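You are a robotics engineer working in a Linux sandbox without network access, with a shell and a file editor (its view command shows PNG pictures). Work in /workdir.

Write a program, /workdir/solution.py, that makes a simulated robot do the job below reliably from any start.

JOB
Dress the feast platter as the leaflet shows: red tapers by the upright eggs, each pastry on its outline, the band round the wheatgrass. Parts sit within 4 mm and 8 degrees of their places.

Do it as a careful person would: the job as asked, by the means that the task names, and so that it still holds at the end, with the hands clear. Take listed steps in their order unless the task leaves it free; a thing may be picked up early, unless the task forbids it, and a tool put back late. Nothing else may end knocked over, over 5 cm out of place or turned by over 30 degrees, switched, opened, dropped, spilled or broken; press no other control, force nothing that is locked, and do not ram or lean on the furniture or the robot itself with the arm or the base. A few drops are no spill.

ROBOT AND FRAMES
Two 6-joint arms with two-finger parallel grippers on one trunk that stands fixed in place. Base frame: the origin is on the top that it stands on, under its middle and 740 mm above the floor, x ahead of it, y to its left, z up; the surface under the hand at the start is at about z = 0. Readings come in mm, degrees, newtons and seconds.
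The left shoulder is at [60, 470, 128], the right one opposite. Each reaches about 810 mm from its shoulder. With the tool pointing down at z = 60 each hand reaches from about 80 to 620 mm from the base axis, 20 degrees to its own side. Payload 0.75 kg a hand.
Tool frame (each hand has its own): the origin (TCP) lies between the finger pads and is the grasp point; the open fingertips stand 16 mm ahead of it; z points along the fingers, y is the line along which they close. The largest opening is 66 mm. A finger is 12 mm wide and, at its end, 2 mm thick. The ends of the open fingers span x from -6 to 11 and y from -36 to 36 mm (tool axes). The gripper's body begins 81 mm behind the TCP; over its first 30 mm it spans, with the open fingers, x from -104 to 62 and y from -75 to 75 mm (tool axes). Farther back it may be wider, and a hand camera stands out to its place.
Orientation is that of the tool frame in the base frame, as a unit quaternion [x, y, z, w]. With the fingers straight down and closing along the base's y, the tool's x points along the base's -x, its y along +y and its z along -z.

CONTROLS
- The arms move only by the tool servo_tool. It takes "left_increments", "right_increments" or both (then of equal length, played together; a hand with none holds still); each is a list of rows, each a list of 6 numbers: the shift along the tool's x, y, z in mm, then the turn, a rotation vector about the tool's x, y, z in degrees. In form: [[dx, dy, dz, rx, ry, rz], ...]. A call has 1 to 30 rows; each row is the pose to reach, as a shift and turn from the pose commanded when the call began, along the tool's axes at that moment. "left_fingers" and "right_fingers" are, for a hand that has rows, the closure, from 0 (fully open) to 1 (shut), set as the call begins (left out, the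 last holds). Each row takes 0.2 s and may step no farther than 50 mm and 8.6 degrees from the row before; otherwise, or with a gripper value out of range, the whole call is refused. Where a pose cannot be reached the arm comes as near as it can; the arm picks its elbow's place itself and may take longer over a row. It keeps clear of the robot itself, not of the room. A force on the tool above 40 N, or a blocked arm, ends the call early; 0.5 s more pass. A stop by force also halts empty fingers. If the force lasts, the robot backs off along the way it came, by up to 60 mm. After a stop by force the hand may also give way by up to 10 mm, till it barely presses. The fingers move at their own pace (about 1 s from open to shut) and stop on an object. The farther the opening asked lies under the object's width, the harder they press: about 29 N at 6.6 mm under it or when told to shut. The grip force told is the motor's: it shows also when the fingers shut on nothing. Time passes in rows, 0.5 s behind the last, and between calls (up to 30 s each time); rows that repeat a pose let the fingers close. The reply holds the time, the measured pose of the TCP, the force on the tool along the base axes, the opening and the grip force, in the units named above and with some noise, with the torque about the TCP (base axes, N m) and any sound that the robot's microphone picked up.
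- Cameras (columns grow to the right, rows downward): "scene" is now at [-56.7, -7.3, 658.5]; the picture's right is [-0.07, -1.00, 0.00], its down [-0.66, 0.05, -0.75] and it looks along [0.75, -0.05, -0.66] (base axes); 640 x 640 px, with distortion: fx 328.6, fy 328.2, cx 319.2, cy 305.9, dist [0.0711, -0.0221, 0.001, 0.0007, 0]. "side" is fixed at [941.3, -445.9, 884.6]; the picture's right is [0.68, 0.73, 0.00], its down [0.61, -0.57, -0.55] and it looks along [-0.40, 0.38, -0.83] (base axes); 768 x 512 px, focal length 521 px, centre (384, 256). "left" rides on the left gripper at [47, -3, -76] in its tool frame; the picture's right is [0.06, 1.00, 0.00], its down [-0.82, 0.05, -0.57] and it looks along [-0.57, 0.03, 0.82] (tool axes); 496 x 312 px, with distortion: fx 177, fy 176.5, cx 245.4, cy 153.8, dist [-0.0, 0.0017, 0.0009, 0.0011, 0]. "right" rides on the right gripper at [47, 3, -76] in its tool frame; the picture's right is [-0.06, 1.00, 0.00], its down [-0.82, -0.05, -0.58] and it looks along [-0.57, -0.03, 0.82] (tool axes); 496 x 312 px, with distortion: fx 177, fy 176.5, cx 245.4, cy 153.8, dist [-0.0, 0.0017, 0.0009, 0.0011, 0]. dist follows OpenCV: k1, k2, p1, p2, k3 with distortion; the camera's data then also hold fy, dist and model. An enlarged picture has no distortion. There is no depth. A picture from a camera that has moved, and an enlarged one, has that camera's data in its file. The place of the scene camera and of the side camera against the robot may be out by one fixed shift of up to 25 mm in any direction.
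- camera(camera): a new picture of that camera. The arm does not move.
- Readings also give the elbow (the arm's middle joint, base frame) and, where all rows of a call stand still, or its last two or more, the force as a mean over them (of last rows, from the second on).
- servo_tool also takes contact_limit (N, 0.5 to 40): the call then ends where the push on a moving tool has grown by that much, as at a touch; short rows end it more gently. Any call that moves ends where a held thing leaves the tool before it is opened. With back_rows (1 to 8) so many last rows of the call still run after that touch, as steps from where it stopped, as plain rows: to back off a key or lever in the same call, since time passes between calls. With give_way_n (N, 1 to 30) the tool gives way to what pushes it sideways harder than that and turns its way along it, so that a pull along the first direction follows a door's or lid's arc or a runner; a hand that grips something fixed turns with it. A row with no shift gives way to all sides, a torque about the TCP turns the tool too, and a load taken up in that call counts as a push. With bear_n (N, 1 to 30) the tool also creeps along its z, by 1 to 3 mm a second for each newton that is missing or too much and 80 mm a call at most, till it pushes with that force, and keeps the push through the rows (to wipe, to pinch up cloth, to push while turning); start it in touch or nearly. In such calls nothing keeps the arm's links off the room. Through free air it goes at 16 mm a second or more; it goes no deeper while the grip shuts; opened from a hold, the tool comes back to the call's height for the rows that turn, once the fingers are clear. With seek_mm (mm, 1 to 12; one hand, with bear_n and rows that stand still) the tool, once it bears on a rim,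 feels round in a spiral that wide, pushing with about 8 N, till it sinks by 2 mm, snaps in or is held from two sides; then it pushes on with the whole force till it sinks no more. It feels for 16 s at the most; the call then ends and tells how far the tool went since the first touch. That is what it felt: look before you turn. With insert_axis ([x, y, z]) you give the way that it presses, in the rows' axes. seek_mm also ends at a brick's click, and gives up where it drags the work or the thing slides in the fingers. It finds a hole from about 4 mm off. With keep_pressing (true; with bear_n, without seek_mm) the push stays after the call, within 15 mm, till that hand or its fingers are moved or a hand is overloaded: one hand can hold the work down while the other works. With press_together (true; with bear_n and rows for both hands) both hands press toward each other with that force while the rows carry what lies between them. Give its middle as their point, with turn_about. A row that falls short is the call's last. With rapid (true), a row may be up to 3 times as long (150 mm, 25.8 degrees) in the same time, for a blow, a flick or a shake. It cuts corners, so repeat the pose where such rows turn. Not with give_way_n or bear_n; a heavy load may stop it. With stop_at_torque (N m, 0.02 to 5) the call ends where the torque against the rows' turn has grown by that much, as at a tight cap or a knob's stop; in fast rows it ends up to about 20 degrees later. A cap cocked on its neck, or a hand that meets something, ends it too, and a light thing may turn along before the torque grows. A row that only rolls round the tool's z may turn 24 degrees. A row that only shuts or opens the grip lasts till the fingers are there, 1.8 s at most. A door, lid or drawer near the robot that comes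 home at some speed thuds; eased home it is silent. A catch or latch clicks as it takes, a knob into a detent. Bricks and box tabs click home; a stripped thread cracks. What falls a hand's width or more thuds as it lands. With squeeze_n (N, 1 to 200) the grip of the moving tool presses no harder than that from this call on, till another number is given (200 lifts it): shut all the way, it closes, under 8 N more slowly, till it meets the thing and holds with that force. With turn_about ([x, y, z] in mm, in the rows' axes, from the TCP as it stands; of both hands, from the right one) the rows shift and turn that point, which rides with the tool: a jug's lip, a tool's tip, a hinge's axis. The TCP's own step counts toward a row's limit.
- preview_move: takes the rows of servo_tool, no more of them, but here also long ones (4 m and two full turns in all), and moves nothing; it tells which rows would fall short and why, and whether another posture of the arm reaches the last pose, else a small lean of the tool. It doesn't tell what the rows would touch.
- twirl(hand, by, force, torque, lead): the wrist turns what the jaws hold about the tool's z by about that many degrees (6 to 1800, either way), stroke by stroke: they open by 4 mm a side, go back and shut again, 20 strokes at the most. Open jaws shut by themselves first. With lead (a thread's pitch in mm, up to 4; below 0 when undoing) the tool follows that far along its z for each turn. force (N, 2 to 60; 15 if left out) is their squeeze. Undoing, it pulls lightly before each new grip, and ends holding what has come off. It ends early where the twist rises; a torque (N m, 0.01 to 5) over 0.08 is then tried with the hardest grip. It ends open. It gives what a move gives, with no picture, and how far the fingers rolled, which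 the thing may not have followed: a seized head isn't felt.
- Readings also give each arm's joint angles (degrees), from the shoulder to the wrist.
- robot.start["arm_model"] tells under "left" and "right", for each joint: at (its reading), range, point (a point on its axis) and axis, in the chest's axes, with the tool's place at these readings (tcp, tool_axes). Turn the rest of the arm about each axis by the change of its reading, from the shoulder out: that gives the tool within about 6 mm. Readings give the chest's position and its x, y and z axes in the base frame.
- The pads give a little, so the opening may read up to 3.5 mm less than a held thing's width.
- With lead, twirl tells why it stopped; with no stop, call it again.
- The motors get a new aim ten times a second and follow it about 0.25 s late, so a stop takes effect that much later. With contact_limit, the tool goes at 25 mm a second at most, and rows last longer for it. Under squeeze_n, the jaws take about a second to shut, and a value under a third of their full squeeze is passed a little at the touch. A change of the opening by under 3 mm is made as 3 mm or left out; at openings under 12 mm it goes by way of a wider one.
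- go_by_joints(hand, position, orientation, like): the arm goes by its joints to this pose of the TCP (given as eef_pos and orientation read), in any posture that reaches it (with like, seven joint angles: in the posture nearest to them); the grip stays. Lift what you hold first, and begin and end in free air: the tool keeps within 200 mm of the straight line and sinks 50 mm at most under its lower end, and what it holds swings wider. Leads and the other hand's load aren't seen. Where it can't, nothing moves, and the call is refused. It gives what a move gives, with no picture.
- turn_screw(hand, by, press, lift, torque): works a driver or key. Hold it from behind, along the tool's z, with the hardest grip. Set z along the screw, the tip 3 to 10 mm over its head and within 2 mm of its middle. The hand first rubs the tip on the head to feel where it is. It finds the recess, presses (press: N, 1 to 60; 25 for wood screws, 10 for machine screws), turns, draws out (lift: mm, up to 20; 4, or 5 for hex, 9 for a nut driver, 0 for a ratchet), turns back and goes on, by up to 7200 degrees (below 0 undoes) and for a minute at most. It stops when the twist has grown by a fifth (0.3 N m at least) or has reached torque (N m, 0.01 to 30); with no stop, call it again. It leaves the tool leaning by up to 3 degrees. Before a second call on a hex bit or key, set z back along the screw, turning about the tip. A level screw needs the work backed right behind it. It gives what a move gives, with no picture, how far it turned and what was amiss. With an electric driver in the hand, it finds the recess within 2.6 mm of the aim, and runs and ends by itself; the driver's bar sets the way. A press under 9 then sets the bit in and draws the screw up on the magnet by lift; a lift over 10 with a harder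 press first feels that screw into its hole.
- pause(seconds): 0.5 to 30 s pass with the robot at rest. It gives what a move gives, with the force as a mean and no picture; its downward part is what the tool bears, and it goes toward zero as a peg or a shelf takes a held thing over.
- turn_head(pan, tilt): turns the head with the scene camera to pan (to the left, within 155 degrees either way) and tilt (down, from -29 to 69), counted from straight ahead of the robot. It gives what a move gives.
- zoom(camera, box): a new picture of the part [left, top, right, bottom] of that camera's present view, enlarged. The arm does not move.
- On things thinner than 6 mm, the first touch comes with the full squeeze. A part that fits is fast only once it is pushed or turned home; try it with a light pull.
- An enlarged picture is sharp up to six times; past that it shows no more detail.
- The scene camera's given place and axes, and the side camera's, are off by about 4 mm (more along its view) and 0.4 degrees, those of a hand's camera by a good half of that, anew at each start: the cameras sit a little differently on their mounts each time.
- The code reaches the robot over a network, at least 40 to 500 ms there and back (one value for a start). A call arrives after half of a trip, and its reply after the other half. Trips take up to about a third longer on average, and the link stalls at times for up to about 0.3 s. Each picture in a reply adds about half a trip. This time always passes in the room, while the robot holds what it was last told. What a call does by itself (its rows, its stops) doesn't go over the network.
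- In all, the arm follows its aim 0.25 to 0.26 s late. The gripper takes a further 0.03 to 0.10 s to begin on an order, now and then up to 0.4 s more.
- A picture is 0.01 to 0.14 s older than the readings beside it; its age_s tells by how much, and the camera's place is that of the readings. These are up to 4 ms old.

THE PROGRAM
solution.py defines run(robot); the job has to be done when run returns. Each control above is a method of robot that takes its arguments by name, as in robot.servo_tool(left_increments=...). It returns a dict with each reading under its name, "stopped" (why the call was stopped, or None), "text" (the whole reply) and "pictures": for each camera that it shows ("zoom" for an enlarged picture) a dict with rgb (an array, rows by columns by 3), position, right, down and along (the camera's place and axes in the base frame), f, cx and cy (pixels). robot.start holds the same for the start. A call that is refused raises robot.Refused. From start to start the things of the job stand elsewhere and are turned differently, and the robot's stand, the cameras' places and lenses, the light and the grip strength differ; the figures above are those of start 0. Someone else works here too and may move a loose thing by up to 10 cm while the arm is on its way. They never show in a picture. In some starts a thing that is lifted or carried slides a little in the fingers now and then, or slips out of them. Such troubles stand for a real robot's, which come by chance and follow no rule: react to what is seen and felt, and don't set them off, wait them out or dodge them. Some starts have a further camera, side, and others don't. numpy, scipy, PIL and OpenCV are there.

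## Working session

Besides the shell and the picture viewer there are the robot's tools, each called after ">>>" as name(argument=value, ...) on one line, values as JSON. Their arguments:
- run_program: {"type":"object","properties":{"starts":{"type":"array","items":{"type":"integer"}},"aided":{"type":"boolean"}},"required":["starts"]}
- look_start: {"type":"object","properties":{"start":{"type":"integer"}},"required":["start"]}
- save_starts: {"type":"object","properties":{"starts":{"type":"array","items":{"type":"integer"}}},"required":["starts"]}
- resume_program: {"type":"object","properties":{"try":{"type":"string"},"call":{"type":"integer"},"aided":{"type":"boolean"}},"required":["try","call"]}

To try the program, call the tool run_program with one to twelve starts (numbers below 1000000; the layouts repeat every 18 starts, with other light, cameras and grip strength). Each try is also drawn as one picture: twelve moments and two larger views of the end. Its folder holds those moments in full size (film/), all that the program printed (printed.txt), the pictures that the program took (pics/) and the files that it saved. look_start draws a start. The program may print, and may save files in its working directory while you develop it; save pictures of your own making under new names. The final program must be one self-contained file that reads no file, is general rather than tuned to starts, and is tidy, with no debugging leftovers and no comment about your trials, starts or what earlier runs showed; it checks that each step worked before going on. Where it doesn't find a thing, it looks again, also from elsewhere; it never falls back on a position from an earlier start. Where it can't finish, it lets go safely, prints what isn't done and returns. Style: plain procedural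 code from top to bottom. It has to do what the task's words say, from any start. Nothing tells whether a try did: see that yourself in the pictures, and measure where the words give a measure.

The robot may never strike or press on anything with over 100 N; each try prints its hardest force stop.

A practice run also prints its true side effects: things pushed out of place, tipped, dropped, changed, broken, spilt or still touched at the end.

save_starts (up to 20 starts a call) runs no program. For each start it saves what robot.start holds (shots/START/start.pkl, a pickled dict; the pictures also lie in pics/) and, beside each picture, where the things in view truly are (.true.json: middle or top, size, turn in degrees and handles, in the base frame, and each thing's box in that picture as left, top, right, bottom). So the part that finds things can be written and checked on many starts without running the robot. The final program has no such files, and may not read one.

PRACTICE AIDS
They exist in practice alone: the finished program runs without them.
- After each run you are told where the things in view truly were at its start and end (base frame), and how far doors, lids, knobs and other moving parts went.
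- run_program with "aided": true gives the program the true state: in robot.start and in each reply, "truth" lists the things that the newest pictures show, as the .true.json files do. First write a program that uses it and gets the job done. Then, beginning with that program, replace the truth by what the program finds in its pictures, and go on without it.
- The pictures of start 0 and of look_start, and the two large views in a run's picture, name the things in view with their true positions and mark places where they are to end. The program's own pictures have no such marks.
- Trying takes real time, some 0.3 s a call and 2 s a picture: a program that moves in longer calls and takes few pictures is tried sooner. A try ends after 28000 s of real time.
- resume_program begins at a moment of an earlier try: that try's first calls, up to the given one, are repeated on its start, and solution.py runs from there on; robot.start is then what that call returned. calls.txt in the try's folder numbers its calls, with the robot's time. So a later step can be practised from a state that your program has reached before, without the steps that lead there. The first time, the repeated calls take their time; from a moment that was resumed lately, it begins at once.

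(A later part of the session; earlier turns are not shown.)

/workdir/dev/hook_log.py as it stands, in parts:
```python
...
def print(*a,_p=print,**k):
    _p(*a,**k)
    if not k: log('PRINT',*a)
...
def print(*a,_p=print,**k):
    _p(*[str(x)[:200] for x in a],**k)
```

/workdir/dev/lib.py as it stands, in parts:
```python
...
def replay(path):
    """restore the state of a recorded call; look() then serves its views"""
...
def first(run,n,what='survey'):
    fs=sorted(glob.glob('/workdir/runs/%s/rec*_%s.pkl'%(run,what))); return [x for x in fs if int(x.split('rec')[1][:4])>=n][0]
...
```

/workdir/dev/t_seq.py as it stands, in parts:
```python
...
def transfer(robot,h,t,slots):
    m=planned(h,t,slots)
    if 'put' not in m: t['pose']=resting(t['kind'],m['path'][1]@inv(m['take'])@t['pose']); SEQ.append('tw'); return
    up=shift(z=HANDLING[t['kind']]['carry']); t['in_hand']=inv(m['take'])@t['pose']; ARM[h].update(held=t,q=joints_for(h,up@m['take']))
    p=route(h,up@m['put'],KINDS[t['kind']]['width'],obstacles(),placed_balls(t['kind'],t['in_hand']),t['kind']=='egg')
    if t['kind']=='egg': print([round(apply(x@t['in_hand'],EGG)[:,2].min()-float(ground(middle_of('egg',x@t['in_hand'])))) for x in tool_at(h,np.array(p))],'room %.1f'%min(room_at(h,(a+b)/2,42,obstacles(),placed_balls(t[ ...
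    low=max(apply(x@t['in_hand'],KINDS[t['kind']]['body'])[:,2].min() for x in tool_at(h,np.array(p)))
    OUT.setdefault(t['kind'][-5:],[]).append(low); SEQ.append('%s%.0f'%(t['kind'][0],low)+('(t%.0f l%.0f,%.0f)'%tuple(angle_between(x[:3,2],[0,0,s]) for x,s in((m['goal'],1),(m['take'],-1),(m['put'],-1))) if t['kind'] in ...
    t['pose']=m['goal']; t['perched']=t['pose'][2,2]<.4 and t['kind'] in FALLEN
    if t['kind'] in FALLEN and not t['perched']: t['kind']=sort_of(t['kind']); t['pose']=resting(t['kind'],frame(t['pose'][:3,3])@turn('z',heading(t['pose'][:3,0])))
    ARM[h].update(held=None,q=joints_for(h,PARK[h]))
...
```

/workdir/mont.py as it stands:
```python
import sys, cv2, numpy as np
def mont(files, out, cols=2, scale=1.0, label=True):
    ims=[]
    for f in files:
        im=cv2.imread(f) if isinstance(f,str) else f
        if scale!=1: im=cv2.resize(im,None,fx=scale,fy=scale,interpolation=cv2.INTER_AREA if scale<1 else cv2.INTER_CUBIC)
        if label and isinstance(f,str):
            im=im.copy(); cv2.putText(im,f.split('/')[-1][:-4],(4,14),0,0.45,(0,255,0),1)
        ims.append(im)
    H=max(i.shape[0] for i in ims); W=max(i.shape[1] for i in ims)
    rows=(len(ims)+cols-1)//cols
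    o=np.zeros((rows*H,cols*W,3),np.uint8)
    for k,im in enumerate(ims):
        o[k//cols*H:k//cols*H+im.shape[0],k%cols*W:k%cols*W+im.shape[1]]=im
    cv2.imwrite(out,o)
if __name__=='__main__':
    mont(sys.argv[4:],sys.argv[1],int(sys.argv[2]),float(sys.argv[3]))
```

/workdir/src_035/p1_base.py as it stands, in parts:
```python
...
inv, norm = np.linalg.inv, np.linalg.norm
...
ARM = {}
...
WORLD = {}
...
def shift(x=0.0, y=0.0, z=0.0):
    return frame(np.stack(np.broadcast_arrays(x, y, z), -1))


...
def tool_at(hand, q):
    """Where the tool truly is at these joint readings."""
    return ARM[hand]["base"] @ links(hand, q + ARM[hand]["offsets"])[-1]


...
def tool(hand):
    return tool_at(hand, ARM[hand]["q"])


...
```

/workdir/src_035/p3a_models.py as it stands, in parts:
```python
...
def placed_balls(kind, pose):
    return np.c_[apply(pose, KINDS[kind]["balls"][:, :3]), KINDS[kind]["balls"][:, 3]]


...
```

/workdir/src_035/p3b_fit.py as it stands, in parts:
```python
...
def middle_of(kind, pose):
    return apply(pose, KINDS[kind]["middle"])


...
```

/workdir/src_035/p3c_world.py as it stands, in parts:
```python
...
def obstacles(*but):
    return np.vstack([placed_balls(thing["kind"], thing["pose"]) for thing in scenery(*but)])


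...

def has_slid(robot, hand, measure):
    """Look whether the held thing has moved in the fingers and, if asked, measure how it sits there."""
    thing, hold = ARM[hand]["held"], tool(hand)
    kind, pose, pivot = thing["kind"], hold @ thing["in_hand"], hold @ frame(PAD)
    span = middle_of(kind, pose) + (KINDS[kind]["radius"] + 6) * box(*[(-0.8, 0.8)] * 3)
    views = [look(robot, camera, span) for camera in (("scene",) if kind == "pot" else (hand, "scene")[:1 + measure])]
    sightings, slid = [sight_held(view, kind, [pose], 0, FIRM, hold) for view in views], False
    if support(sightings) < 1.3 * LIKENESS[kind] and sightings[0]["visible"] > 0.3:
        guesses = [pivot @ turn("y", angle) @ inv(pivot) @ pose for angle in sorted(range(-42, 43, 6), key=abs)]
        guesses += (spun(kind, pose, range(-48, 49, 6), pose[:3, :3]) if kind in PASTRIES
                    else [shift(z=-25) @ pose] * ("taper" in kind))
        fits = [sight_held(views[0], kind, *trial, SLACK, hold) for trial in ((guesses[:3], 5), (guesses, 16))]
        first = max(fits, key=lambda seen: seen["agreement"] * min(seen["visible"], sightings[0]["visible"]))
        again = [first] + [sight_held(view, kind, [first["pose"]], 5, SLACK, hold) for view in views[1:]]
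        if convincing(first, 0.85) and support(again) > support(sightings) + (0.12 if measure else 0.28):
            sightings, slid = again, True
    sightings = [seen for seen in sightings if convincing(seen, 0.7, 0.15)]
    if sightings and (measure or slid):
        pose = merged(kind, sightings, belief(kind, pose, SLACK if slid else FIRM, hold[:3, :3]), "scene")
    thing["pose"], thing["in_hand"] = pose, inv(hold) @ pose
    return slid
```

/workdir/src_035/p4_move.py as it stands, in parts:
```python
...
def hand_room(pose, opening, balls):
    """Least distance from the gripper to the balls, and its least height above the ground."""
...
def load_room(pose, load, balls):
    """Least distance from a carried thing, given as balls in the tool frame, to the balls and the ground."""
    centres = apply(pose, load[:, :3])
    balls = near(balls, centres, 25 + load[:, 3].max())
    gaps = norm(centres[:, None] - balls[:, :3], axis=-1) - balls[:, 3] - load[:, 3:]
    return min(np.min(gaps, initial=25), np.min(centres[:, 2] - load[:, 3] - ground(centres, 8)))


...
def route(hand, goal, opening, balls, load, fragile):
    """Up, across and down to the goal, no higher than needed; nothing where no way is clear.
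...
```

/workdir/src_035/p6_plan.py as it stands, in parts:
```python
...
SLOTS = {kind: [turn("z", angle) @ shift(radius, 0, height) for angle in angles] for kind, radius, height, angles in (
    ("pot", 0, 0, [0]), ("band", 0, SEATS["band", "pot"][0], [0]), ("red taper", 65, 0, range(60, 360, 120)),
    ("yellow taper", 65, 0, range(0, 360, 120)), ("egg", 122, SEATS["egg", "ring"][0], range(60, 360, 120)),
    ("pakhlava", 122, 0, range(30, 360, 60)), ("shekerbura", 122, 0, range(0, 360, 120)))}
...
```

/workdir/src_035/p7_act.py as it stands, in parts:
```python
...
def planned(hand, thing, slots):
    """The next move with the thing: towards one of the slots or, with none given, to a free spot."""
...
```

```bash
cd /workdir && cat src/p6_plan.py
```

```text
# ---------------------------------------------------------------- choosing grips

def grip(point, yaw=0.0, pitch=0.0, roll=0.0):
    """A tool pose in a thing's own frame, with the pads about the point."""
    return frame(point) @ turn("z", yaw) @ turn("x", roll) @ turn("y", 180 + pitch) @ frame(-PAD)


def low_grips(place, yaws, tips, roll=0, cost=0.0, opening=44):
    """Grips on a flat thing, with their costs, that keep the fingertips so high above its base."""
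    grips = []
    for yaw, pitch, roll in itertools.product(yaws, range(-60, 61, 5), range(-roll, roll + 1, 5)):
        dip = np.abs([np.cos(np.radians(pitch)), *np.sin(np.radians([pitch, roll]))]) @ [4, 6, opening / 2]
        grips.append((grip((*place, tips + dip), yaw, pitch, roll), cost + (roll / 9) ** 2))
    return grips


def skewed_grips(skews, tips, roll):
    """Grips on a shekerbura that are not square to its straight side."""
    return [one for skew in skews
            for one in low_grips((2.8 - skew ** 2 / 310, skew * abs(skew) / 515), (skew - 90, skew + 90), tips, roll,
                                 2 + (skew / 22) ** 2, 44 + abs(skew) / 4)]


def lifting(grips):
    """Those skewed grips that do not press the shekerbura down and out of the fingers."""
    return [(pose, cost) for pose, cost in grips if pose[0, 2] > -0.14]


def side_grips(point, yaws):
    """Grips on a pastry's sides from all round."""
    return [(grip(point, yaw, pitch, roll), (roll / 9) ** 2)
            for yaw, pitch, roll in itertools.product(yaws, range(-180, 180, 6), range(-20, 21, 10))]


def face_grips(radius, yaws):
    """Grips on a pastry's top and base, so far from its middle."""
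    flips = frame(PAD) @ turn("z", [0, 180]) @ frame(-PAD)
    return [(turn("z", yaw) @ grip((0, -radius, 10.4), 0, pitch, 90 + roll) @ flip, (roll / 9) ** 2)
            for yaw, pitch, roll, flip in itertools.product(yaws, range(-60, 61, 15), (-10, 0, 10), flips)]


def handling(grips, symmetry, squeeze=3, rise=35, heights=(23, 9, 1.5)):
    """Grips with their costs, the turns that leave the thing looking the same, and the squeeze in newtons.

    The empty hand comes and goes at the rise over the grip. The heights over its place are those at which
    the thing is carried, lined up and let go; they are low, so that a slip does little harm.
    """
    return dict(grips=np.array([pose for pose, _ in grips]), costs=np.array([cost for _, cost in grips], float),
                spins=turn("z", np.arange(0, 360, symmetry)), squeeze=squeeze, rise=rise, carry=heights[0],
                stops=heights[1:])


TAPER_HANDLING = handling([(grip((0, 0, z), 0, pitch), z / 60 - 0.7)
                           for z in (42, 56, 70) for pitch in range(-60, 61, 10)]
                          + [(grip((way * min(2.9, 1.2 + abs(pitch - 90) / 13), 0, z), 0, way * pitch), cost)
                             for z, cost in ((24, 3), (42, 1.4), (56, 1.8), (70, 3))
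                             for pitch in range(45, 136, 15) for way in (-1, 1)], 15, 9, 58, (58, 22, 4))
HANDLING = {
    "pot": handling([(grip((0, 0, 24), 0, pitch), 0) for pitch in range(-100, 101, 5)], 15, 9, 88, (28, 12, 3.5)),
    "band": handling(low_grips((0, 0), [0], 3.8)[2:-2], 15, 3, 80, (80, 69, 2.5)),
    "red taper": TAPER_HANDLING,
    "yellow taper": TAPER_HANDLING,
    "egg": handling([(grip((0, 0, 25.5), 0, pitch, roll), abs(roll) / 40) for roll in (0, -25, 25, -50, 50)
                     for pitch in range(-160, 161, 20 if roll else 5)], 15, 7, 45, (27, 16, 3)),
    "pakhlava": handling(low_grips((0, 0), (-31, 31), 4.2, 20) + low_grips((0, 0), (-31, 31), 8.5, 10, 1)
                         + low_grips((0, 0), (-45, 45), 4.2, 15, 3), 180),
    "shekerbura": handling(low_grips((2.8, 0), (-90, 90), 4, 20) + low_grips((2.8, 0), (-90, 90), 8.5, 0, 1)
                           + lifting(skewed_grips((-30, -15, 15, 30), 4, 10)), 360),
    "overturned pakhlava": handling(side_grips((0, 0, 10), (-31, 31)), 180, heights=(23, 2)),
    "overturned shekerbura": handling(side_grips((2.8, 0, 6.5), (-90, 90)), 360, heights=(23, 2)),
    "upended pakhlava": handling(face_grips(12, (-90, -59, -30, 0, 30, 59)), 180, heights=(23, 2)),
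    "upended shekerbura": handling(face_grips(7, range(0, 360, 45)), 360, heights=(23, 2)),
}
# The ways that a pastry can be tipped and still fall on its base, gentlest first: towards which side, and how far.
TUMBLES = {"pakhlava": ([(0, 0)], [(-59, 43), (59, 43)], [(-31, 58), (31, 58)]),
           "shekerbura": ([(0, 0)], [(side, 43) for side in range(0, 360, 90)], [(-90, 64), (90, 64)])}
TWISTS = {"pakhlava": handling(low_grips((0, 0), (-59, -45, -31, 31, 45, 59), 4, 20, 0, 54)
                               + low_grips((0, 0), (-59, -45, -31, 31, 45, 59), 11, 5, 1, 54), 180),
          "shekerbura": handling(skewed_grips((-45, -30, 30, 45), 4, 15)
                                 + skewed_grips((-45, -30, 30, 45), 11, 5), 360)}


def awkwardness(hand, kind, tools, floor):
    """A cost for each tool pose, from its lean and from how near the joints come to their limits."""
    lean = angle_between(tools[..., :3, 2], [0, 0, -1])
    half = KINDS[kind]["width"] / 2 + 6.5
    corners = np.vstack([box((-2, 9), (-half, half), [16]), *BODY[:3]])
    possible = lean < (76 if kind in FALLEN else 63)
    possible[possible] = (tools[possible][:, 2, :3] @ corners.T).min(1) + (tools[..., 2, 3] - floor)[possible] > 0.5
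    q = np.array([joints_for(hand, shift(z=z) @ tools[possible]) for z in (0, HANDLING[kind]["rise"])])
    margin = joint_margin(hand, q).min(0)
    strain = (lean[possible] / 35) ** 2 + 1.5 * ramp(margin, 10, 0) ** 2 + ramp(q[0, :, 2], 55, 26) ** 2
    cost = np.full(lean.shape, np.inf)
    cost[possible] = np.where(margin > 0, strain, np.inf)
    return cost


def crowding(hand, kind, pose, tool_pose, balls, slack=0.0, tumbles=False):
    """A cost for how tight it is round the fingers and how much they hide, and the opening that suits best.

    The fingers never open so far that something else comes between them.
    """
    own = placed_balls(kind, pose) - [0, 0, 0, slack]
    others = near(balls, apply(tool_pose, [PAD, [0, 0, -140]]), 135)
    swept = np.vstack([close - [0, 0, z, 0] for close in [others] + [own] * (not tumbles) for z in (0, 9, 20, 35)])
    cost, best = np.inf, 66.0
    for opening in np.unique(np.minimum(KINDS[kind]["width"] + np.array([8, 13, 19, 30]), 66)):
        room, height = hand_room(tool_pose, opening, swept)
        if room > 0.5 and height + 2 * slack > 0.5:
            tightness = 5 * ramp(room, 6, 0.5) ** 2 + 4 * ramp(height + slack, 4, 0.5) ** 2
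            cost, best = min((cost, best), (tightness, opening))
        elif hand_room(tool_pose, opening, others)[0] < 0:
            break
    if arm_room(hand, joints_for(hand, tool_pose), balls) < 3:
        return np.inf, best
    covered = behind(WORLD["scene"][:3, 3], own[:, :3], gripper_bodies(tool_pose, KINDS[kind]["width"]))
    return cost + (3 if kind == "pot" else 0.8) * covered.mean() ** 2, best


def best_grip(hand, kind, poses, balls, way):
    """The cost, pose and opening of the best of these grips on a thing that goes through these poses."""
    holds = way["spins"] @ way["grips"][:, None]
    cost = np.max([awkwardness(hand, kind, pose @ holds, ground(pose[:3, 3], -20)) for pose in poses], 0)
    cost, holds, best = (cost + way["costs"][:, None]).ravel(), holds.reshape(-1, 4, 4), (np.inf, None, None)
    for k in np.argsort(cost)[:80]:
        if cost[k] + 0.3 < best[0]:
            penalties, openings = zip(*[crowding(hand, kind, pose, pose @ holds[k], balls) for pose in poses])
            best = min(best, (cost[k] + max(penalties), holds[k], openings[0]), key=lambda one: one[0])
    return best


def ease(hand, kind, pose, balls):
    return best_grip(hand, kind, [pose], balls, HANDLING[kind])[0]


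def free_spots(hand, kind, balls):
    """Resting poses on clear flat ground in easy reach, where a thing can be put down and taken anew."""
    x, y = np.meshgrid(np.arange(255, WORLD["edge"] - 100, 15), SIDE[hand] * np.arange(-505, -170, 15))
    spots = np.c_[x.ravel(), y.ravel(), np.zeros(x.size)]
    under = ground(spots[:, None] + circle(KINDS[kind]["radius"] + 8, 0, 16))
    spots = spots[(np.ptp(under, axis=1) == 0) & (under[:, 0] != FLOOR)]
    room = np.array([np.min(norm(balls[:, :2] - spot[:2], axis=1) - balls[:, 3]) for spot in spots])
    room -= KINDS[kind]["radius"]
    poses = []
    for distance in (400, 520):
        score = np.minimum(room, 45) - 0.2 * np.abs(norm((spots - SHOULDER[hand])[:, :2], axis=1) - distance)
        score -= 10 * (spots[:, 0] < 380) + 99 * (room <= 0)
        if room[np.argmax(score)] > 0:
            poses += [resting(kind, frame(spots[np.argmax(score)] - middle_of(kind, way) * [1, 1, 0]) @ way)
                      for way in attitudes(kind, kind != "band")]
    return poses


def tumbling_poses(thing, spots):
    """Lists of poses over the spots in which to let a fallen pastry go; in the last it is tipped as it is now."""
    kind, attitude = thing["kind"], frame(rotation=thing["pose"][:3, :3])
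    choices = [[turn("z", side) @ turn("y", tilt) @ turn("z", -side) for side, tilt in tumbles]
               for tumbles in TUMBLES[sort_of(kind)]] + [[attitude]]
    for k, ways in enumerate(choices):
        poses = [spot @ frame(-middle_of(kind, way)) @ way for spot in spots for way in ways]
        yield [shift(z=gap - height_over_ground(kind, pose)) @ pose for pose in poses for gap in (0, 8)[:1 + (k > 1)]]


def whim(shape):
    """Random costs that grow while nothing works, so that other ways get tried."""
    return np.random.default_rng(int(10 * WORLD["doubt"])).random(shape) * max(0, WORLD["doubt"] - 1)


def plan_move(hand, thing, goals):
    """The first move of the easiest way to one of the goals, by way of up to two free spots.

    Gives the tool's pose and opening for taking the thing, unless it is held, and for putting it down.
    """
    kind, held, balls = thing["kind"], ARM[hand]["held"] is thing, obstacles(thing)
    grips, extra = HANDLING[kind]["grips"], HANDLING[kind]["costs"]
    if held:
        grips, extra = np.concatenate([grips, [inv(thing["in_hand"])]]), np.r_[extra, 0]
    poses = [thing["pose"], *goals, *free_spots(hand, kind, balls)]
    holds = HANDLING[kind]["spins"] @ grips[:, None]
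    slack = 1.5 * held * (np.arange(len(grips)) == len(grips) - 1)
    cost = np.array([awkwardness(hand, kind, pose @ holds, ground(pose[:3, 3], -20) - 2 * slack[:, None])
                     for pose in poses])
    for k in range(1 + held * len(goals)):
        cost[k] += np.abs(joints_for(hand, poses[k] @ holds) - ARM[hand]["q"]).max(-1) / 200
    cost += whim(cost.shape[:2] + (1,))
    openings = {}
    if held:
        cost[0] = np.inf
        cost[0, -1, 0], openings[0, len(grips) - 1, 0] = 0, None
    arrived = np.where([0 < k <= len(goals) for k in range(len(poses))], 0, np.inf)
    least, detour = cost.min(2), 5 if held else 3
    for _ in range(1500):
        to_go = [arrived]
        for _ in range(2):
            onward = np.min(least + to_go[-1][:, None], 0) + extra
            to_go.append(np.r_[np.inf, np.minimum(arrived, np.min(least + onward, 1) + detour)[1:]])
        chain, state = [], 0
        while arrived[state] > 0:
            total = least[state] + extra + least + to_go.pop()[:, None]
            after, g = np.unravel_index(np.argmin(total), total.shape)
            if total[after, g] == np.inf:
                return None
            chain += [(s, g, np.argmin(cost[s, g])) for s in (state, after)]
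            state = after
        unchecked = [step for step in chain if step not in openings]
        if not unchecked:
            start, end = (poses[s] @ holds[g, m] for s, g, m in chain[:2])
            return dict(take=start, opening=openings[chain[0]], put=end, release=openings[chain[1]],
                        goal=poses[chain[1][0]])
        for s, g, m in unchecked:
            penalty, openings[s, g, m] = crowding(hand, kind, poses[s], poses[s] @ holds[g, m], balls, slack[g],
                                                  kind in FALLEN and 0 < s <= len(goals))
            cost[s, g, m] += penalty
            least[s, g] = cost[s, g].min()
    return None


def jammed(kind, pose, balls):
    """How many mm a thing at this pose reaches into the side of a board or into another thing."""
    points = apply(pose, KINDS[kind]["body"])
    in_board = sum(np.any(points[:, 2] < ground(points, -inward) - 3) for inward in range(20))
    return max(in_board, sunk_in(kind, pose, balls).max())


def plan_twist(hand, thing):
    """A way to turn a pastry that cannot be lifted as it lies, if there is one; it turns less than the hand does."""
    kind, pose, balls = thing["kind"], thing["pose"], obstacles(thing)
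    way, best = TWISTS.get(sort_of(kind)), (np.inf, None)
    if way is None:
        return None
    level = frame(middle_of(kind, pose)) @ turn("z", heading(pose[:3, 0])) @ frame(-KINDS[kind]["middle"])
    way = dict(way, grips=inv(pose) @ level @ way["grips"], costs=way["costs"] + whim(len(way["costs"])))
    for angle, ahead in itertools.product((-55, 55, -35, 35), (-12, 0)):
        poses = [shift(ahead * share) @ spun(kind, pose, [angle * share])[0] for share in (0, 0.65, 1)]
        jam = max(jammed(kind, one, balls) for one in poses) - jammed(kind, pose, balls)
        if jam > 16:
            continue
        cost, hold, opening = best_grip(hand, kind, poses, balls, way)
        after = shift(*poses[1][:2, 3], float(ground(poses[1][:3, 3]))) @ turn("z", heading(poses[1][:3, 0]))
        cost += jam / 2 + min(ease(hand, kind, after, balls), 12) - abs(angle) / 30
        if cost < best[0]:
            best = (cost, dict(take=pose @ hold, path=[one @ hold for one in poses], opening=opening))
    return best[1]


# ---------------------------------------------------------------- the leaflet's design

STEPS = (("pot",), ("band",), ("red taper", "yellow taper"), ("egg",), ("pakhlava",), ("shekerbura",))
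PATIENCE = 8
SLOTS = {kind: [turn("z", angle) @ shift(radius, 0, height) for angle in angles] for kind, radius, height, angles in (
    ("pot", 0, 0, [0]), ("band", 0, SEATS["band", "pot"][0], [0]), ("red taper", 65, 0, range(60, 360, 120)),
    ("yellow taper", 65, 0, range(0, 360, 120)), ("egg", 122, SEATS["egg", "ring"][0], range(60, 360, 120)),
    ("pakhlava", 122, 0, range(30, 360, 60)), ("shekerbura", 122, 0, range(0, 360, 120)))}


def twin(kind, goal, pose):
    """Of the poses that look the same as the goal, the one nearest to the pose."""
    between = (inv(goal) @ pose)[:2, :2]
    yaw = np.degrees(np.arctan2(between[1, 0] - between[0, 1], between[0, 0] + between[1, 1]))
    return goal @ turn("z", yaw - (wrap(yaw, 360 / len(HANDLING[kind]["spins"])) if kind in PASTRIES else 0))


def misplacement(kind, pose, goal):
    """How many mm and degrees a thing is from the goal."""
    goal = twin(kind, goal, pose)
    return norm(middle_of(kind, pose) - middle_of(kind, goal)), norm(to_row(inv(goal) @ pose)[3:])


def fills(thing, slot):
    """Whether the thing is in the slot; a pastry is judged more strictly until it has once been seen to be."""
    distance, angle = misplacement(thing["kind"], thing["pose"], WORLD["platter"] @ slot)
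    return distance < (4 if thing["kind"] not in PASTRIES else 3.3 if thing.get("seated") else 2.7) and angle < 6


def in_place(thing):
    return any(fills(thing, slot) for slot in SLOTS.get(thing["kind"], ()))


def open_slots(kinds):
    return [(kind, slot) for kind in kinds for slot in SLOTS.get(kind, ())
            if not any(thing["kind"] == kind and fills(thing, slot) for thing in WORLD["things"])]


def next_step():
    """The kinds of the first step that is neither done nor given up."""
    return next((kinds for kinds in STEPS if open_slots(kinds) and kinds not in WORLD["abandoned"]), ())
```

```bash
cd /workdir && cat src/p3a_models.py dev/lib.py
```

```text
# ---------------------------------------------------------------- what the things look like

def saturation(colours):
    return (colours[..., 0] - colours[..., 2]) / (colours[..., 0] + 12)


def hue(colours):
    """Nought on red and grey, one on yellow."""
    red, green, blue = np.moveaxis(colours, -1, 0)
    return (green - blue) / np.maximum(red - blue, 0.14 * red + 8)


def ramp(values, low, high):
    return np.clip((values - low) / (high - low), 0, 1)


def redness(colours):
    return ramp((colours[..., 0] - 2.6 * colours[..., 1] + 1.6 * colours[..., 2]) / (colours[..., 0] + 20), 0.05, 0.4)


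def not_red(colours):
    return 1 - redness(colours)


def yellowness(colours):
    return ramp(saturation(colours), 0.48, 0.72) * ramp(hue(colours), 0.5, 0.62) * ramp(hue(colours), 1.15, 0.95)


def greenness(colours):
    return ramp((colours[..., 1] - np.maximum(colours[..., 0], colours[..., 2])) / (colours[..., 1] + 8), -0.05, 0.15)


def leafiness(colours):
    """High on grass, half as high on the soil under it."""
    return 0.6 * greenness(colours) + 0.6 * ramp(colours[..., 2], 110, 35)


def whiteness(colours):
    return 1.5 * ramp(np.abs(saturation(colours)), 0.45, 0.08) * ramp(colours[..., 0], 40, 80)


def bakedness(colours):
    return ramp(saturation(colours), 0.42, 0.66) * ramp(hue(colours), 0.1, 0.22) * ramp(hue(colours), 0.72, 0.62)


def glaze(colours):
    orange = ramp(hue(colours), 0.66, 0.56) * ramp(hue(colours), 0.2, 0.3)
    return orange * ramp(colours[..., 0] - colours[..., 2], 50, 140)


def paleness(colours):
    return ramp(saturation(colours), 0.68, 0.42) * ramp(colours[..., 0], 40, 80)


def creaminess(colours):
    return 8 * np.clip(hue(colours), 0.45, 0.8) * (colours[..., 0] > colours[..., 1])


def doughiness(colours):
    return ramp(hue(colours), 0.38, 0.58)


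def darkness(colours):
    return -2.5 * np.log(np.maximum(colours[..., 2], 0) + 10)


def lightness(colours):
    return -darkness(colours)


def copper(colours):
    return ramp(saturation(colours), 0.42, 0.62)


def raw_dough(colours):
    return ramp(hue(colours), 0.42, 0.78) * ramp(saturation(colours), 0.7, 0.55) * ramp(colours[..., 0], 40, 80)


def sameness(lines):
    """Falls off along each line of colours as they come to differ from its first."""
    shades = np.log(np.maximum(lines, 0) + 25)
    return -2 * norm(shades - shades[:, :1], axis=-1)


def morphed(values, operation):
    return cv2.morphologyEx(values, operation, np.ones((5, 5), np.uint8))


def stripiness(image):
    """High on a pakhlava's layers, in a picture of one mm a pixel."""
    shade = np.log(image[..., 1] + 25)
    return ramp(morphed(morphed(shade, cv2.MORPH_CLOSE) - morphed(shade, cv2.MORPH_OPEN), cv2.MORPH_OPEN), 0.1, 0.3)


def pinched_dough(image):
    """High on a shekerbura's pattern, in a picture of one mm a pixel."""
    grooves = morphed(np.log(image[..., 2] + 25), cv2.MORPH_BLACKHAT)
    return raw_dough(image) * ramp(cv2.blur(np.minimum(grooves, 0.15), (7, 7)), 0.03, 0.07)


def smooth_dough(image):
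    return raw_dough(image) - pinched_dough(image)


def lathe(profile, count=32):
    return np.vstack([circle(radius, height, count) for radius, height in profile])


def box(xs, ys, zs):
    return np.array(list(itertools.product(xs, ys, zs)), float)


def beads(centres, radius):
    return np.c_[centres, np.full(len(centres), float(radius))]


def part(points, tint, count=None, depth=2.5, normals=None, facing=(0, 0, 1)):
    """A convex body, or with normals a flat mark, whose tint is stronger inside its outline than outside."""
    return dict(points=points, tint=tint, count=count or len(points), depth=depth, normals=normals, facing=facing)


def coat(corners, tint, low=-1.0, high=1.0, density=1.0, side=1):
    """Points spread over a convex body where its normal rises by low to high, with their normals and their tint."""
    planes, size = faces(corners), np.ptp(corners, axis=0)
    points = corners.min(0) + size * (np.outer(np.arange(size.prod() * density // 100), [0.8192, 0.671, 0.5497]) % 1)
    depths = points @ planes[:, :3].T + planes[:, 3]
    normals, depth = planes[depths.argmax(1), :3], depths.max(1)
    keep = (np.abs(depth + 1) < 1) & (low <= normals[:, 2]) & (normals[:, 2] <= high)
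    return (points - depth[:, None] * normals)[keep], side * normals[keep], tint


def model(parts, cover, solid=None, skin=(), **facts):
    """Parts are what is seen of a thing, cover is the balls that others keep clear of, solid what hides others.

    Skin lists points inside the thing with the tint that shows there; coats tell its look from all sides.
    """
    solid = [parts[0]["points"]] if solid is None else solid
    body = np.vstack(solid)
    ways = np.vstack([unit(lathe([(1, -1), (1, 0), (1, 1)], 12)), [[0, 0, -1], [0, 0, 1]]])
    return dict(parts=parts, balls=np.vstack(cover), body=body, middle=(body.min(0) + body.max(0)) / 2,
                radius=norm(np.ptp(body, axis=0)) / 2, hulls=[np.c_[ways, -(ways @ p.T).max(1)] for p in solid],
                skin=skin, **facts)


def herringbone():
    points, normals = [], []
    for row, slope, count in ((-6, 1, 8), (0, -1, 8), (6, 1, 6)):
        along, across = unit(np.array([[5, 4 * slope, 0], [-4 * slope, 5, 0]]))
        for y, step, side in itertools.product(np.arange(count) * 4 - 2 * count + 2, (-1.7, 1.7), (-1, 1)):
            points.append([row + 0.6, y, 21.4 - 0.03 * row] + step * along + 0.7 * side * across)
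            normals.append(side * across)
    return part(np.array(points), darkness, depth=0.65, normals=np.array(normals))


def layers():
    """The edges of the dark layers on a pakhlava's four sides."""
    edges = list(itertools.product(range(-15, 16, 10), enumerate((3.6, 6.5, 9, 11.6, 13.9, 16.6))))
    normals = np.array([[0.0, 0, k % 2 * 2 - 1] for _, (k, _) in edges])
    return [part(np.array([middle + np.cross([0, 0, step], facing) + [0, 0, z] for step, (_, z) in edges]),
                 darkness, None, 1.1, normals, facing) for middle, facing in zip(*edge_points(PRISM[:4], 38))]


def flat_face(corners, tint, up):
    points, normals = edge_points(corners, 5)
    return part(points, tint, normals=normals, facing=(0, 0, up))


def placed_balls(kind, pose):
    return np.c_[apply(pose, KINDS[kind]["balls"][:, :3]), KINDS[kind]["balls"][:, 3]]


def taper_model(tint):
    stick = lathe([(5.8, 0), (5.8, 80.2), (3.1, 87.5)], 16)
    return model([part(stick, tint, 48), part(stick[16:], tint, 24)],
                 [beads(box([0], [0], range(4, 90, 6)), 6.7)],
                 skin=[(box([0], [0], range(22, 80, 5)), tint)], coats=[coat(stick, tint)],
                 count=3, hand="right", width=12)


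LATITUDES = np.radians(np.linspace(-90, 90, 21))
EGG = lathe(zip(20.3 * np.cos(LATITUDES) * (1 - 0.06 * np.sin(LATITUDES)),
                np.maximum(26.3 + 27.6 * np.sin(LATITUDES), 0)), 24)
POT, GRASS = lathe([(23.5, 0), (28.5, 33), (28.5, 35.5)]), lathe([(23.2, 36), (22.5, 89)], 24)
BAND, NUT = lathe([(28.25, 0), (28.25, 17)]), lathe([(5.2, 21.5), (5.7, 24), (2, 27.5)], 12)
DIAMOND = edge_points(np.array([[33.0, 0, 0], [0, 20, 0], [-33, 0, 0], [0, -20, 0]]), 4.5)[0]
PRISM = np.vstack([[[33, 0, z], [0, 20, z], [-33, 0, z], [0, -20, z]] for z in (0.0, 20.5)])
HALF_DISC = np.array([[35.7 * np.cos(a) - 15, 34.7 * np.sin(a), 0] for a in LATITUDES])
DOME = apply(turn("y", 1.8), np.vstack([HALF_DISC * scale + [x, 0, z]
                                        for scale, x, z in ((1, 0, 12.2), (0.82, -0.8, 17.7), (0.58, -1, 21.2))]))
MOON = np.vstack([HALF_DISC * 0.92 - [1.2, 0, 0], HALF_DISC * 0.98 + [0, 0, 4], DOME])
CRUST = edge_points(HALF_DISC[::2] * 0.92, 4.5)[0]
SHEET = np.array([[x, y, z] for x, z in ((0, 0), (-144, 263), (-149, 261)) for y in (-210, 210)], float)
STAND = edge_points(np.array([[0.0, -210, 2], [0, 210, 2], [-190, 210, 2], [-190, -210, 2]]), 8)
BOARD_TOP, BOARD_HALF = 10.0, np.array([144.0, 119.0])
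BOARD = box(*np.outer(BOARD_HALF, [-1, 1]), [BOARD_TOP])
PLATE = lathe([(161, -FLOOR), (167.7, 12)], 72)
KINDS = {
    "pot": model([part(GRASS, leafiness, 48), part(POT[32:], whiteness, 48), part(POT, whiteness, 32)],
                 [beads(lathe([(19.5, 6), (21, 14), (22.5, 22), (23, 30)], 20), 6),
                  beads(lathe([(12, z) for z in (44, 55, 66, 77, 88)], 8), 12.5)],
                 [POT, lathe([(24, 36), (25.5, 98)])],
                 skin=[(lathe([(12, 58), (12, 72)], 8), greenness)],
                 coats=[coat(POT, whiteness, -1, 0.5, 0.5), coat(GRASS, greenness, -0.5, 1, 0.5)],
                 count=1, hand="right", width=57),
    "band": model([part(BAND, redness, 64, 1.7), *[part(circle(24.8, z, 32), not_red, 24, 1.7) for z in (0, 17)]],
                  [beads(lathe([(24.8, 4), (24.8, 14)], 30), 4)],
                  skin=[(lathe([(26.5, 5), (26.5, 13)], 16), redness)],
                  coats=[coat(BAND, redness, -0.5, 0.5, side=side) for side in (1, -1)],
                  count=1, hand="right", width=56.5),
    "red taper": taper_model(redness),
    "yellow taper": taper_model(yellowness),
    "egg": model([part(EGG, redness, 64)], [[[0, 0, 19, 19.5], [0, 0, 25, 21.2], [0, 0, 32, 19.3], [0, 0, 38, 16]]],
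                 skin=[(lathe([(12, 26), (10, 38)], 8), redness)], coats=[coat(EGG, redness)],
                 count=3, hand="right", width=42),
    "pakhlava": model([part(PRISM, bakedness, 48), part(PRISM[4:], glaze, 32), part(NUT, paleness, 24)],
                      [beads(np.vstack([DIAMOND * 0.88 + [0, 0, z] for z in (5, 12, 18)]), 2.8), [[0, 0, 16, 12]]],
                      skin=[(DIAMOND * 0.55 + [0, 0, 6], bakedness), (circle(1.5, 24.5, 4), paleness)],
                      coats=[coat(PRISM, stripiness, -0.5, 0.5), coat(PRISM, glaze, 0.5),
                             coat(PRISM, doughiness, -1, -0.5, 0.6), coat(NUT, paleness, -0.5, 1, 4)],
                      count=6, hand="left", width=34.2),
    "shekerbura": model([herringbone(), part(DOME, creaminess, 48)],
                        [beads(np.vstack([CRUST + [0, 0, 5], CRUST + [0, 0, 12], CRUST * 0.7 + [0, 0, 18]]), 3.4),
                         beads(box([1], [-12, 0, 12], [10]), 11)], [np.vstack([HALF_DISC, DOME])],
                        skin=[(CRUST * 0.6 + [0, 0, 7], doughiness)],
                        coats=[coat(MOON, raw_dough, -0.9), coat(MOON, smooth_dough, -1, -0.9),
                               coat(box((-8, 9), (-15, 15), (10, 21.4)), pinched_dough, 0.5, 1, 1.5)],
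                        count=3, hand="left", width=36),
    "cup": model([], [beads(lathe([(21.5, 6), (21.5, 16.5)], 22), 4)], [lathe([(25, 0), (25, 20)], 12)]),
    "holder": model([], [beads(circle(8, 7.5, 8), 5)], [lathe([(12, 0), (12, 12)], 12)]),
    "ring": model([], [beads(lathe([(20.5, 8), (20.5, 17.5)], 24), 3)], [lathe([(23.5, 0), (23.5, 20)], 12)]),
    "socket": model([], [beads(lathe([(6.5, 7), (6.5, 13)], 8), 3.5)], [lathe([(9.5, 0), (9.5, 16)], 12)]),
    "collar": model([], [beads(circle(26.5, 4, 24), 3.5)], [lathe([(28.5, 0), (28.5, 6.5)], 12)]),
    "platter": model([part(PLATE, copper, 120), part(MARK_POINTS[::2], whiteness, None, 2.5, MARK_NORMALS[::2])],
                     [beads(circle(165, 9.5, 190), 3), beads(circle(167, 13.3, 150), 1.8)], [PLATE * [1, 1, 0]]),
    "board": model([part(BOARD, creaminess, 160, 3), part(BOARD, lightness, 80, 3)], [np.zeros((0, 4))]),
    "leaflet": model([part(STAND[0][STAND[0][:, 0] < -15], whiteness, None, 3, STAND[1][STAND[0][:, 0] < -15])],
                     [beads(box([-146 * t], range(-195, 200, 26), [263 * t]), 20) for t in np.linspace(0.03, 0.96, 12)],
                     [SHEET]),
    "tea things": model([], [beads(box([-150, -110, -70], range(215, 400, 40), [35]), 45),
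                             beads(box([-150], range(250, 400, 30), [80]), 40),
                             beads(box(range(20, 230, 35), range(215, 400, 35), [5]), 32)],
                        [box([-190, -30], [160, 400], [0, 10])]),
}
ALL_ROUND = {"pakhlava": [part(PRISM, bakedness, 40), flat_face(PRISM[4:], glaze, 1),
                          flat_face(PRISM[:4], creaminess, -1), part(NUT, paleness, 16), *layers()],
             "shekerbura": [herringbone(), part(MOON, raw_dough, 48), part(MOON, sameness, 48),
                            part(MOON[MOON[:, 0] < -14], sameness, 32)]}
# A fallen pastry counts as overturned when it is taken by its sides, as upended when by its top and base.
FALLEN = {f"{how} {sort}": dict(KINDS[sort], sort=sort, parts=ALL_ROUND[sort], skin=(), width=width)
          for sort in ALL_ROUND for how, width in (("overturned", KINDS[sort]["width"]), ("upended", 21))}
KINDS.update(FALLEN)
LOOSE = ("pot", "red taper", "yellow taper", "band", "egg", "pakhlava", "shekerbura")
PASTRIES = ("pakhlava", "shekerbura", *FALLEN)
import sys,pickle,time,glob,json,os; sys.path[:0]=['/workdir/dev','/workdir']
import numpy as np
SRC=''.join(open(f).read() for f in sorted(glob.glob('/workdir/src/p*.py')))
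exec(compile(SRC,'SRC','exec'))
open('/tmp/SRC.py','w').write(SRC)
from base import unpack
from mont import mont
np.set_printoptions(precision=1,suppress=True,linewidth=190)
class R: pass
DATA={0:'006_start0',1:'006_start1',**{s:'009_start%d'%s for s in (3,5,6,7,8,9,11,13,15,17)}}
def view_of(v):
    v=dict(v); v['image']=cv2.imdecode(v['png'],1).astype(np.float32)*v['gain']
    if 'arms' not in v: v['arms']=[FINGER_FACES@inv(v['tool']@np.diag([1,k,1,1])@shift(y=33)) for k in (1,-1)] if 'tool' in v else []
    return v
def refloor(views=()):
    for k,v in dict(slipped=False,lost=[],mirages=[],abandoned=[],doubt=0,home=WORLD['platter']).items(): WORLD.setdefault(k,v)
    if WORLD.get('boards'): WORLD.setdefault('edge',min(b[0,3] for b in WORLD['boards'])+230)
    D=shift(z=FLOOR-WORLD['platter'][2,3])
    if D[2,3]==0: return
    WORLD['platter']=D@WORLD['platter']; WORLD['scene']=D@WORLD['scene']
    for h in HANDS: ARM[h]['base']=D@ARM[h]['base']
    for t in WORLD.get('things',[]):
        if on_platter(t['pose']): t['pose']=D@t['pose']
    for v in list(views)+[t['view'] for t in WORLD.get('things',[]) if 'view' in t]:
        v['pose']=D@v['pose']; v['arms']=[p@inv(D) for p in v['arms']]
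        if 'tool' in v: v['tool']=D@v['tool']
def load(s):
    d=pickle.load(open('/workdir/runs/%s/data.pkl'%DATA[s],'rb'))
    for k,st in (('ARM',ARM),('WORLD',WORLD),('LENS',LENS)): st.clear(); st.update(d[k])
    d['scene']=[view_of(v) for v in d['scene']]; d['hand']=[(n,c,view_of(v)) for n,c,v in d['hand']]
    refloor(d['scene']+[x[2] for x in d['hand']])
    return d
def bgr(v,k=1): 
    im=np.uint8(np.clip(np.nan_to_num(v['image'] if isinstance(v,dict) else v),0,255))[...,::-1].copy()
    return im if k==1 else cv2.resize(im,None,fx=k,fy=k,interpolation=cv2.INTER_CUBIC)
def dots(im,px,k=1,col=(0,255,0),r=1):
    for p in np.asarray(px).reshape(-1,2):
        if np.all(np.abs(p)<5000): cv2.circle(im,tuple(np.int32((p*k-.5)*16)),int(r*16),col,-1,cv2.LINE_AA,4)
    return im
def show(v,things,centre,half=45,size=300,edges=None):
    c=np.array(centre,float); sc=v['f']/norm(c-v['pose'][:3,3]); k=size/(2*half*sc); p0=project(v,c)-half*sc
    im=cv2.warpAffine(bgr(v),np.array([[k,0,(.5-p0[0])*k-.5],[0,k,(.5-p0[1])*k-.5]]),(size,size),flags=cv2.INTER_CUBIC)
    for t in things:
        for p in KINDS[t['kind']]['parts'] or [part(KINDS[t['kind']]['body'],None,40)]: dots(im,outline(v,t['pose'],p,p['count'])[1]-p0,k,(255,255,0),.9)
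    if edges: dots(im,edges['pixels'][edges['strength']>.3]-p0,k,(0,255,0),.7)
    return im
def inview(v,c,m=20):
    p=project(v,np.array(c,float)); return np.all(p>m) and np.all(p<np.array(v['image'].shape[1::-1])-m) and apply(inv(v['pose']),c)[2]>30
def log(*a): pass
def furnish(d):
    global look
    keep=look; seq=iter([d['scene'][4],d['scene'][2],d['scene'][3]]*3); look=lambda *a,**k: next(seq)
    WORLD.update(fixed=[],things=[]); find_furniture(None); look=keep
    for h in HANDS: ARM[h]['held']=None
NAME={'wheatgrass pot':'pot','red band':'band','feast egg':'egg','saffron pakhlava':'pakhlava','red taper':'red taper','yellow taper':'yellow taper'}
def replay(path):
    """restore the state of a recorded call; look() then serves its views"""
    global look
    r=pickle.load(open(path,'rb')); d=pickle.loads(r['state'])
    ARM.clear(); ARM.update(d['ARM']); WORLD.clear(); WORLD.update(d['WORLD'])
    for t in WORLD['things']:
        if 'view' in t: t['view']=view_of(t['view'])
    for h in HANDS:
        if ARM[h]['held'] is not None: ARM[h]['held']=WORLD['things'][ARM[h]['held']]
    r['args']=[WORLD['things'][a[1]] if isinstance(a,tuple) else a for a in d['args']]; r['off']=d['off']
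    r['views']=[view_of(v) for v in r['views']]; refloor(r['views'])
    def look(robot,camera,points=None):
        c=[v for v in r['views'] if v['camera']==camera]
        if points is None or len(c)==1: return c[0]
        m=np.mean(points,0); return min(c,key=lambda v:norm(project(v,m)-np.array(v['image'].shape[1::-1])/2))
    return r
def truth_of(r,thing):
    c=[t for t in r['truth'] or [] if NAME.get(t['name'])==thing['kind']]; m=middle_of(thing['kind'],thing['pose'])
    return min(c,key=lambda t:norm(np.array(t['centre'])+r['off']-m)) if c else None
def table_edge(): return WORLD['edge']
def first(run,n,what='survey'):
    fs=sorted(glob.glob('/workdir/runs/%s/rec*_%s.pkl'%(run,what))); return [x for x in fs if int(x.split('rec')[1][:4])>=n][0]
def pointing_down(position, yaw=0.0, lean=0.0, azimuth=0.0):
    return (frame(position) @ turn("z", azimuth) @ turn("y", -np.asarray(lean)) @ turn("z", np.subtract(yaw, azimuth)) @ turn("y", 180))
```

```bash
cd /workdir && cat > /tmp/a.py <<'E'
exec(open('dev/lib.py').read())
for run,n,stop,goalp in (('035_start419',452,455,(383.8,-82.9)),('035_start425',350,353,None),('035_start430',382,385,(559.8,-162.8))):
    r=replay(first(run,n,'has_slid'))
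    hand='right'; thing=ARM[hand]['held']
    thing['pose']=tool(hand)@thing['in_hand']
    slots=[s for s in SLOTS['egg'] if goalp is not None and norm((WORLD['platter']@s)[:2,3]-goalp)<10]
    move=planned(hand,thing,slots)
    load=placed_balls('egg',thing['in_hand']); balls=obstacles()
    path=route(hand,shift(z=27)@move['put'],ARM[hand]['gap'],balls,load,True)
    M=[m for m in pickle.load(open('runs/%s/moves.pkl'%run,'rb')) if m[0]==stop][0]
    qs=M[7]; Ts=tool_at(hand,qs)
    print(run,len(path),'egg in hand',middle_of('egg',thing['in_hand']),'stop',middle_of('egg',Ts@thing['in_hand']),'room %.1f'%load_room(Ts,load,balls))
    print('  eggs',[middle_of('egg',t['pose']) for t in WORLD['things'] if t['kind']=='egg' and t is not thing],'cups',[t['pose'][:2,3] for t in WORLD['fixed'] if t['kind']=='cup'])
    for k,q in enumerate(path):
        T=tool_at(hand,q); print('  ',k+1,middle_of('egg',T@thing['in_hand']),'load %.1f'%load_room(T,load,balls),np.array(hand_room(T,ARM[hand]['gap'],balls)))
E
OMP_NUM_THREADS=1 python3 /tmp/a.py
```

```text
035_start419 32 egg in hand [ 3.5 -0.  10.3] stop [ 483.1 -274.7   45.6] room 14.0
  eggs [array([508.8,  87.9,  33.9]), array([ 594.1, -105.5,   33.9])] cups [array([ 585.5, -438.8]), array([ 586.1, -360.8]), array([ 586.8, -282.8])]
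   1 [ 495.  -400.6   56. ] load 25.0 [25.  37.7]
   2 [ 495.  -400.6   56. ] load 25.0 [25.  37.7]
   3 [ 495.4 -392.6   56. ] load 25.0 [25.  36.5]
   4 [ 495.7 -384.3   54.8] load 23.8 [21.2 34. ]
   5 [ 495.7 -375.5   48.9] load 17.9 [16.1 26.8]
   6 [ 495.6 -366.    45.3] load 14.3 [10.4 21.9]
   7 [ 495.2 -355.8   45.4] load 14.3 [11.2 20.7]
   8 [ 494.5 -344.5   42. ] load 10.9 [17.2 16. ]
   9 [ 493.3 -332.3   41.7] load 10.6 [25.  14.3]
   10 [ 491.6 -319.1   41.9] load 10.7 [24.4 13.2]
   11 [ 489.4 -304.9   42.1] load 10.8 [16.1 12.3]
   12 [ 486.4 -289.9   41.2] load 9.8 [17.4 10.5]
   13 [ 482.8 -274.3   48.5] load 16.9 [14.8 17.2]
   14 [ 478.5 -258.3   50.4] load 18.6 [10.1 18.8]
   15 [ 473.4 -242.1   48.9] load 16.5 [15.5 17.5]
   16 [ 467.7 -225.9   49.1] load 15.1 [20.1 19.8]
   17 [ 461.5 -210.1   51.5] load 9.1 [23.1 24.6]
   18 [ 454.9 -194.9   53.4] load 9.3 [14.6 29.2]
   19 [ 448.  -180.4   52.4] load 11.4 [10.2 26.7]
   20 [ 440.9 -166.8   50.8] load 16.0 [10.4 26. ]
   21 [ 433.9 -154.2   49.2] load 18.1 [12.  25.5]
   22 [ 427.1 -142.7   47.1] load 15.6 [13.  24.6]
   23 [ 420.5 -132.3   50. ] load 18.2 [17.4 27.8]
   24 [ 414.3 -122.9   56.9] load 18.3 [20.5 33.2]
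   25 [ 408.4 -114.5   60.8] load 14.3 [15.2 36.6]
   26 [ 402.9 -107.    62.3] load 11.4 [23.  38.5]
   27 [ 397.8 -100.3   62.3] load 9.5 [22.1 39.4]
   28 [393.  -94.1  62.2] load 9.9 [24.1 40.8]
   29 [388.3 -88.4  61.8] load 11.5 [23.5 42.2]
   30 [383.8 -82.9  61.3] load 14.5 [22.8 43.9]
   31 [383.8 -82.9  61.3] load 14.5 [22.8 43.9]
   32 [383.8 -82.9  61. ] load 14.2 [22.6 43.5]
035_start425 11 egg in hand [ 3.5 -0.  14.1] stop [ 642.1 -474.2   34.7] room 13.7
  eggs [array([ 597.7, -383. ,   40.2]), array([ 709.5, -213.3,   20.2])] cups [array([ 598.2, -382.1]), array([ 598.1, -304.1]), array([ 598. , -226.1])]
   1 [ 680.9 -315.2   39.1] load 18.4 [23.2 30.4]
   2 [ 678.5 -331.    30.4] load 9.7 [12.1 22.1]
   3 [ 674.3 -350.5   31.1] load 10.4 [16.5 23.3]
   4 [ 667.5 -373.9   30.2] load 9.5 [19.5 23. ]
   5 [ 657.7 -399.8   37.4] load 9.9 [19.6 30.9]
   6 [ 645.2 -425.8   40.6] load 9.9 [16.6 28.8]
   7 [ 631.1 -449.3   31.7] load 10.9 [12.1 19.3]
   8 [ 617.2 -468.9   30.4] load 9.6 [22.8 25.6]
   9 [ 604.8 -484.1   37. ] load 16.2 [25.  32.5]
   10 [ 594.3 -495.7   47.1] load 25.0 [25.  42.8]
   11 [ 585.  -505.    47.2] load 25.0 [25.  43.1]
035_start430 24 egg in hand [ 2.2 -0.  11.4] stop [ 576.  -198.    56.4] room 9.5
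  eggs [array([ 683.9, -321.8,   27. ]), array([ 686.5, -403.8,   27. ])] cups [array([ 599.3, -447.9]), array([ 599.7, -369.9]), array([ 600.2, -291.9])]
   1 [ 600.7 -370.5   66.9] load 15.0 [25.  50.8]
   2 [ 600.7 -370.5   66.9] load 15.0 [25.  50.8]
   3 [ 601.3 -364.    66.9] load 12.5 [25.  50.9]
   4 [ 601.8 -357.1   66.9] load 10.1 [25. 51.]
   5 [ 602.2 -349.4   66.9] load 9.0 [25. 51.]
   6 [ 602.4 -340.7   66.9] load 9.9 [25.  51.1]
   7 [ 602.5 -330.7   66.9] load 13.5 [25.  51.2]
   8 [ 602.2 -319.5   66.9] load 9.7 [25.  51.2]
   9 [ 601.5 -307.    66.9] load 9.6 [25.  51.2]
   10 [ 600.2 -293.5   66.9] load 14.4 [25.  51.1]
   11 [ 598.4 -279.3   66.9] load 10.3 [25.  51.1]
   12 [ 595.9 -264.8   66.9] load 9.5 [25. 51.]
   13 [ 592.8 -250.3   66.4] load 14.4 [25.  50.3]
   14 [ 589.2 -236.3   60.6] load 20.1 [25.  44.5]
   15 [ 585.3 -223.1   56.9] load 15.7 [25.  50.7]
   16 [ 581.3 -211.1   56.9] load 10.4 [25.  48.6]
   17 [ 577.2 -200.3   60.9] load 13.6 [25.  50.4]
   18 [ 573.3 -190.8   62.9] load 11.9 [25.  51.6]
   19 [ 569.7 -182.6   62.9] load 10.1 [25.  51.7]
   20 [ 566.2 -175.3   62.9] load 10.6 [25.  51.7]
   21 [ 563.  -168.9   62.9] load 12.7 [25.  51.8]
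   22 [ 559.8 -162.8   63. ] load 15.9 [25.  51.8]
   23 [ 559.8 -162.8   63. ] load 15.9 [25.  51.8]
   24 [ 559.8 -162.8   61. ] load 14.2 [25.  49.8]
```

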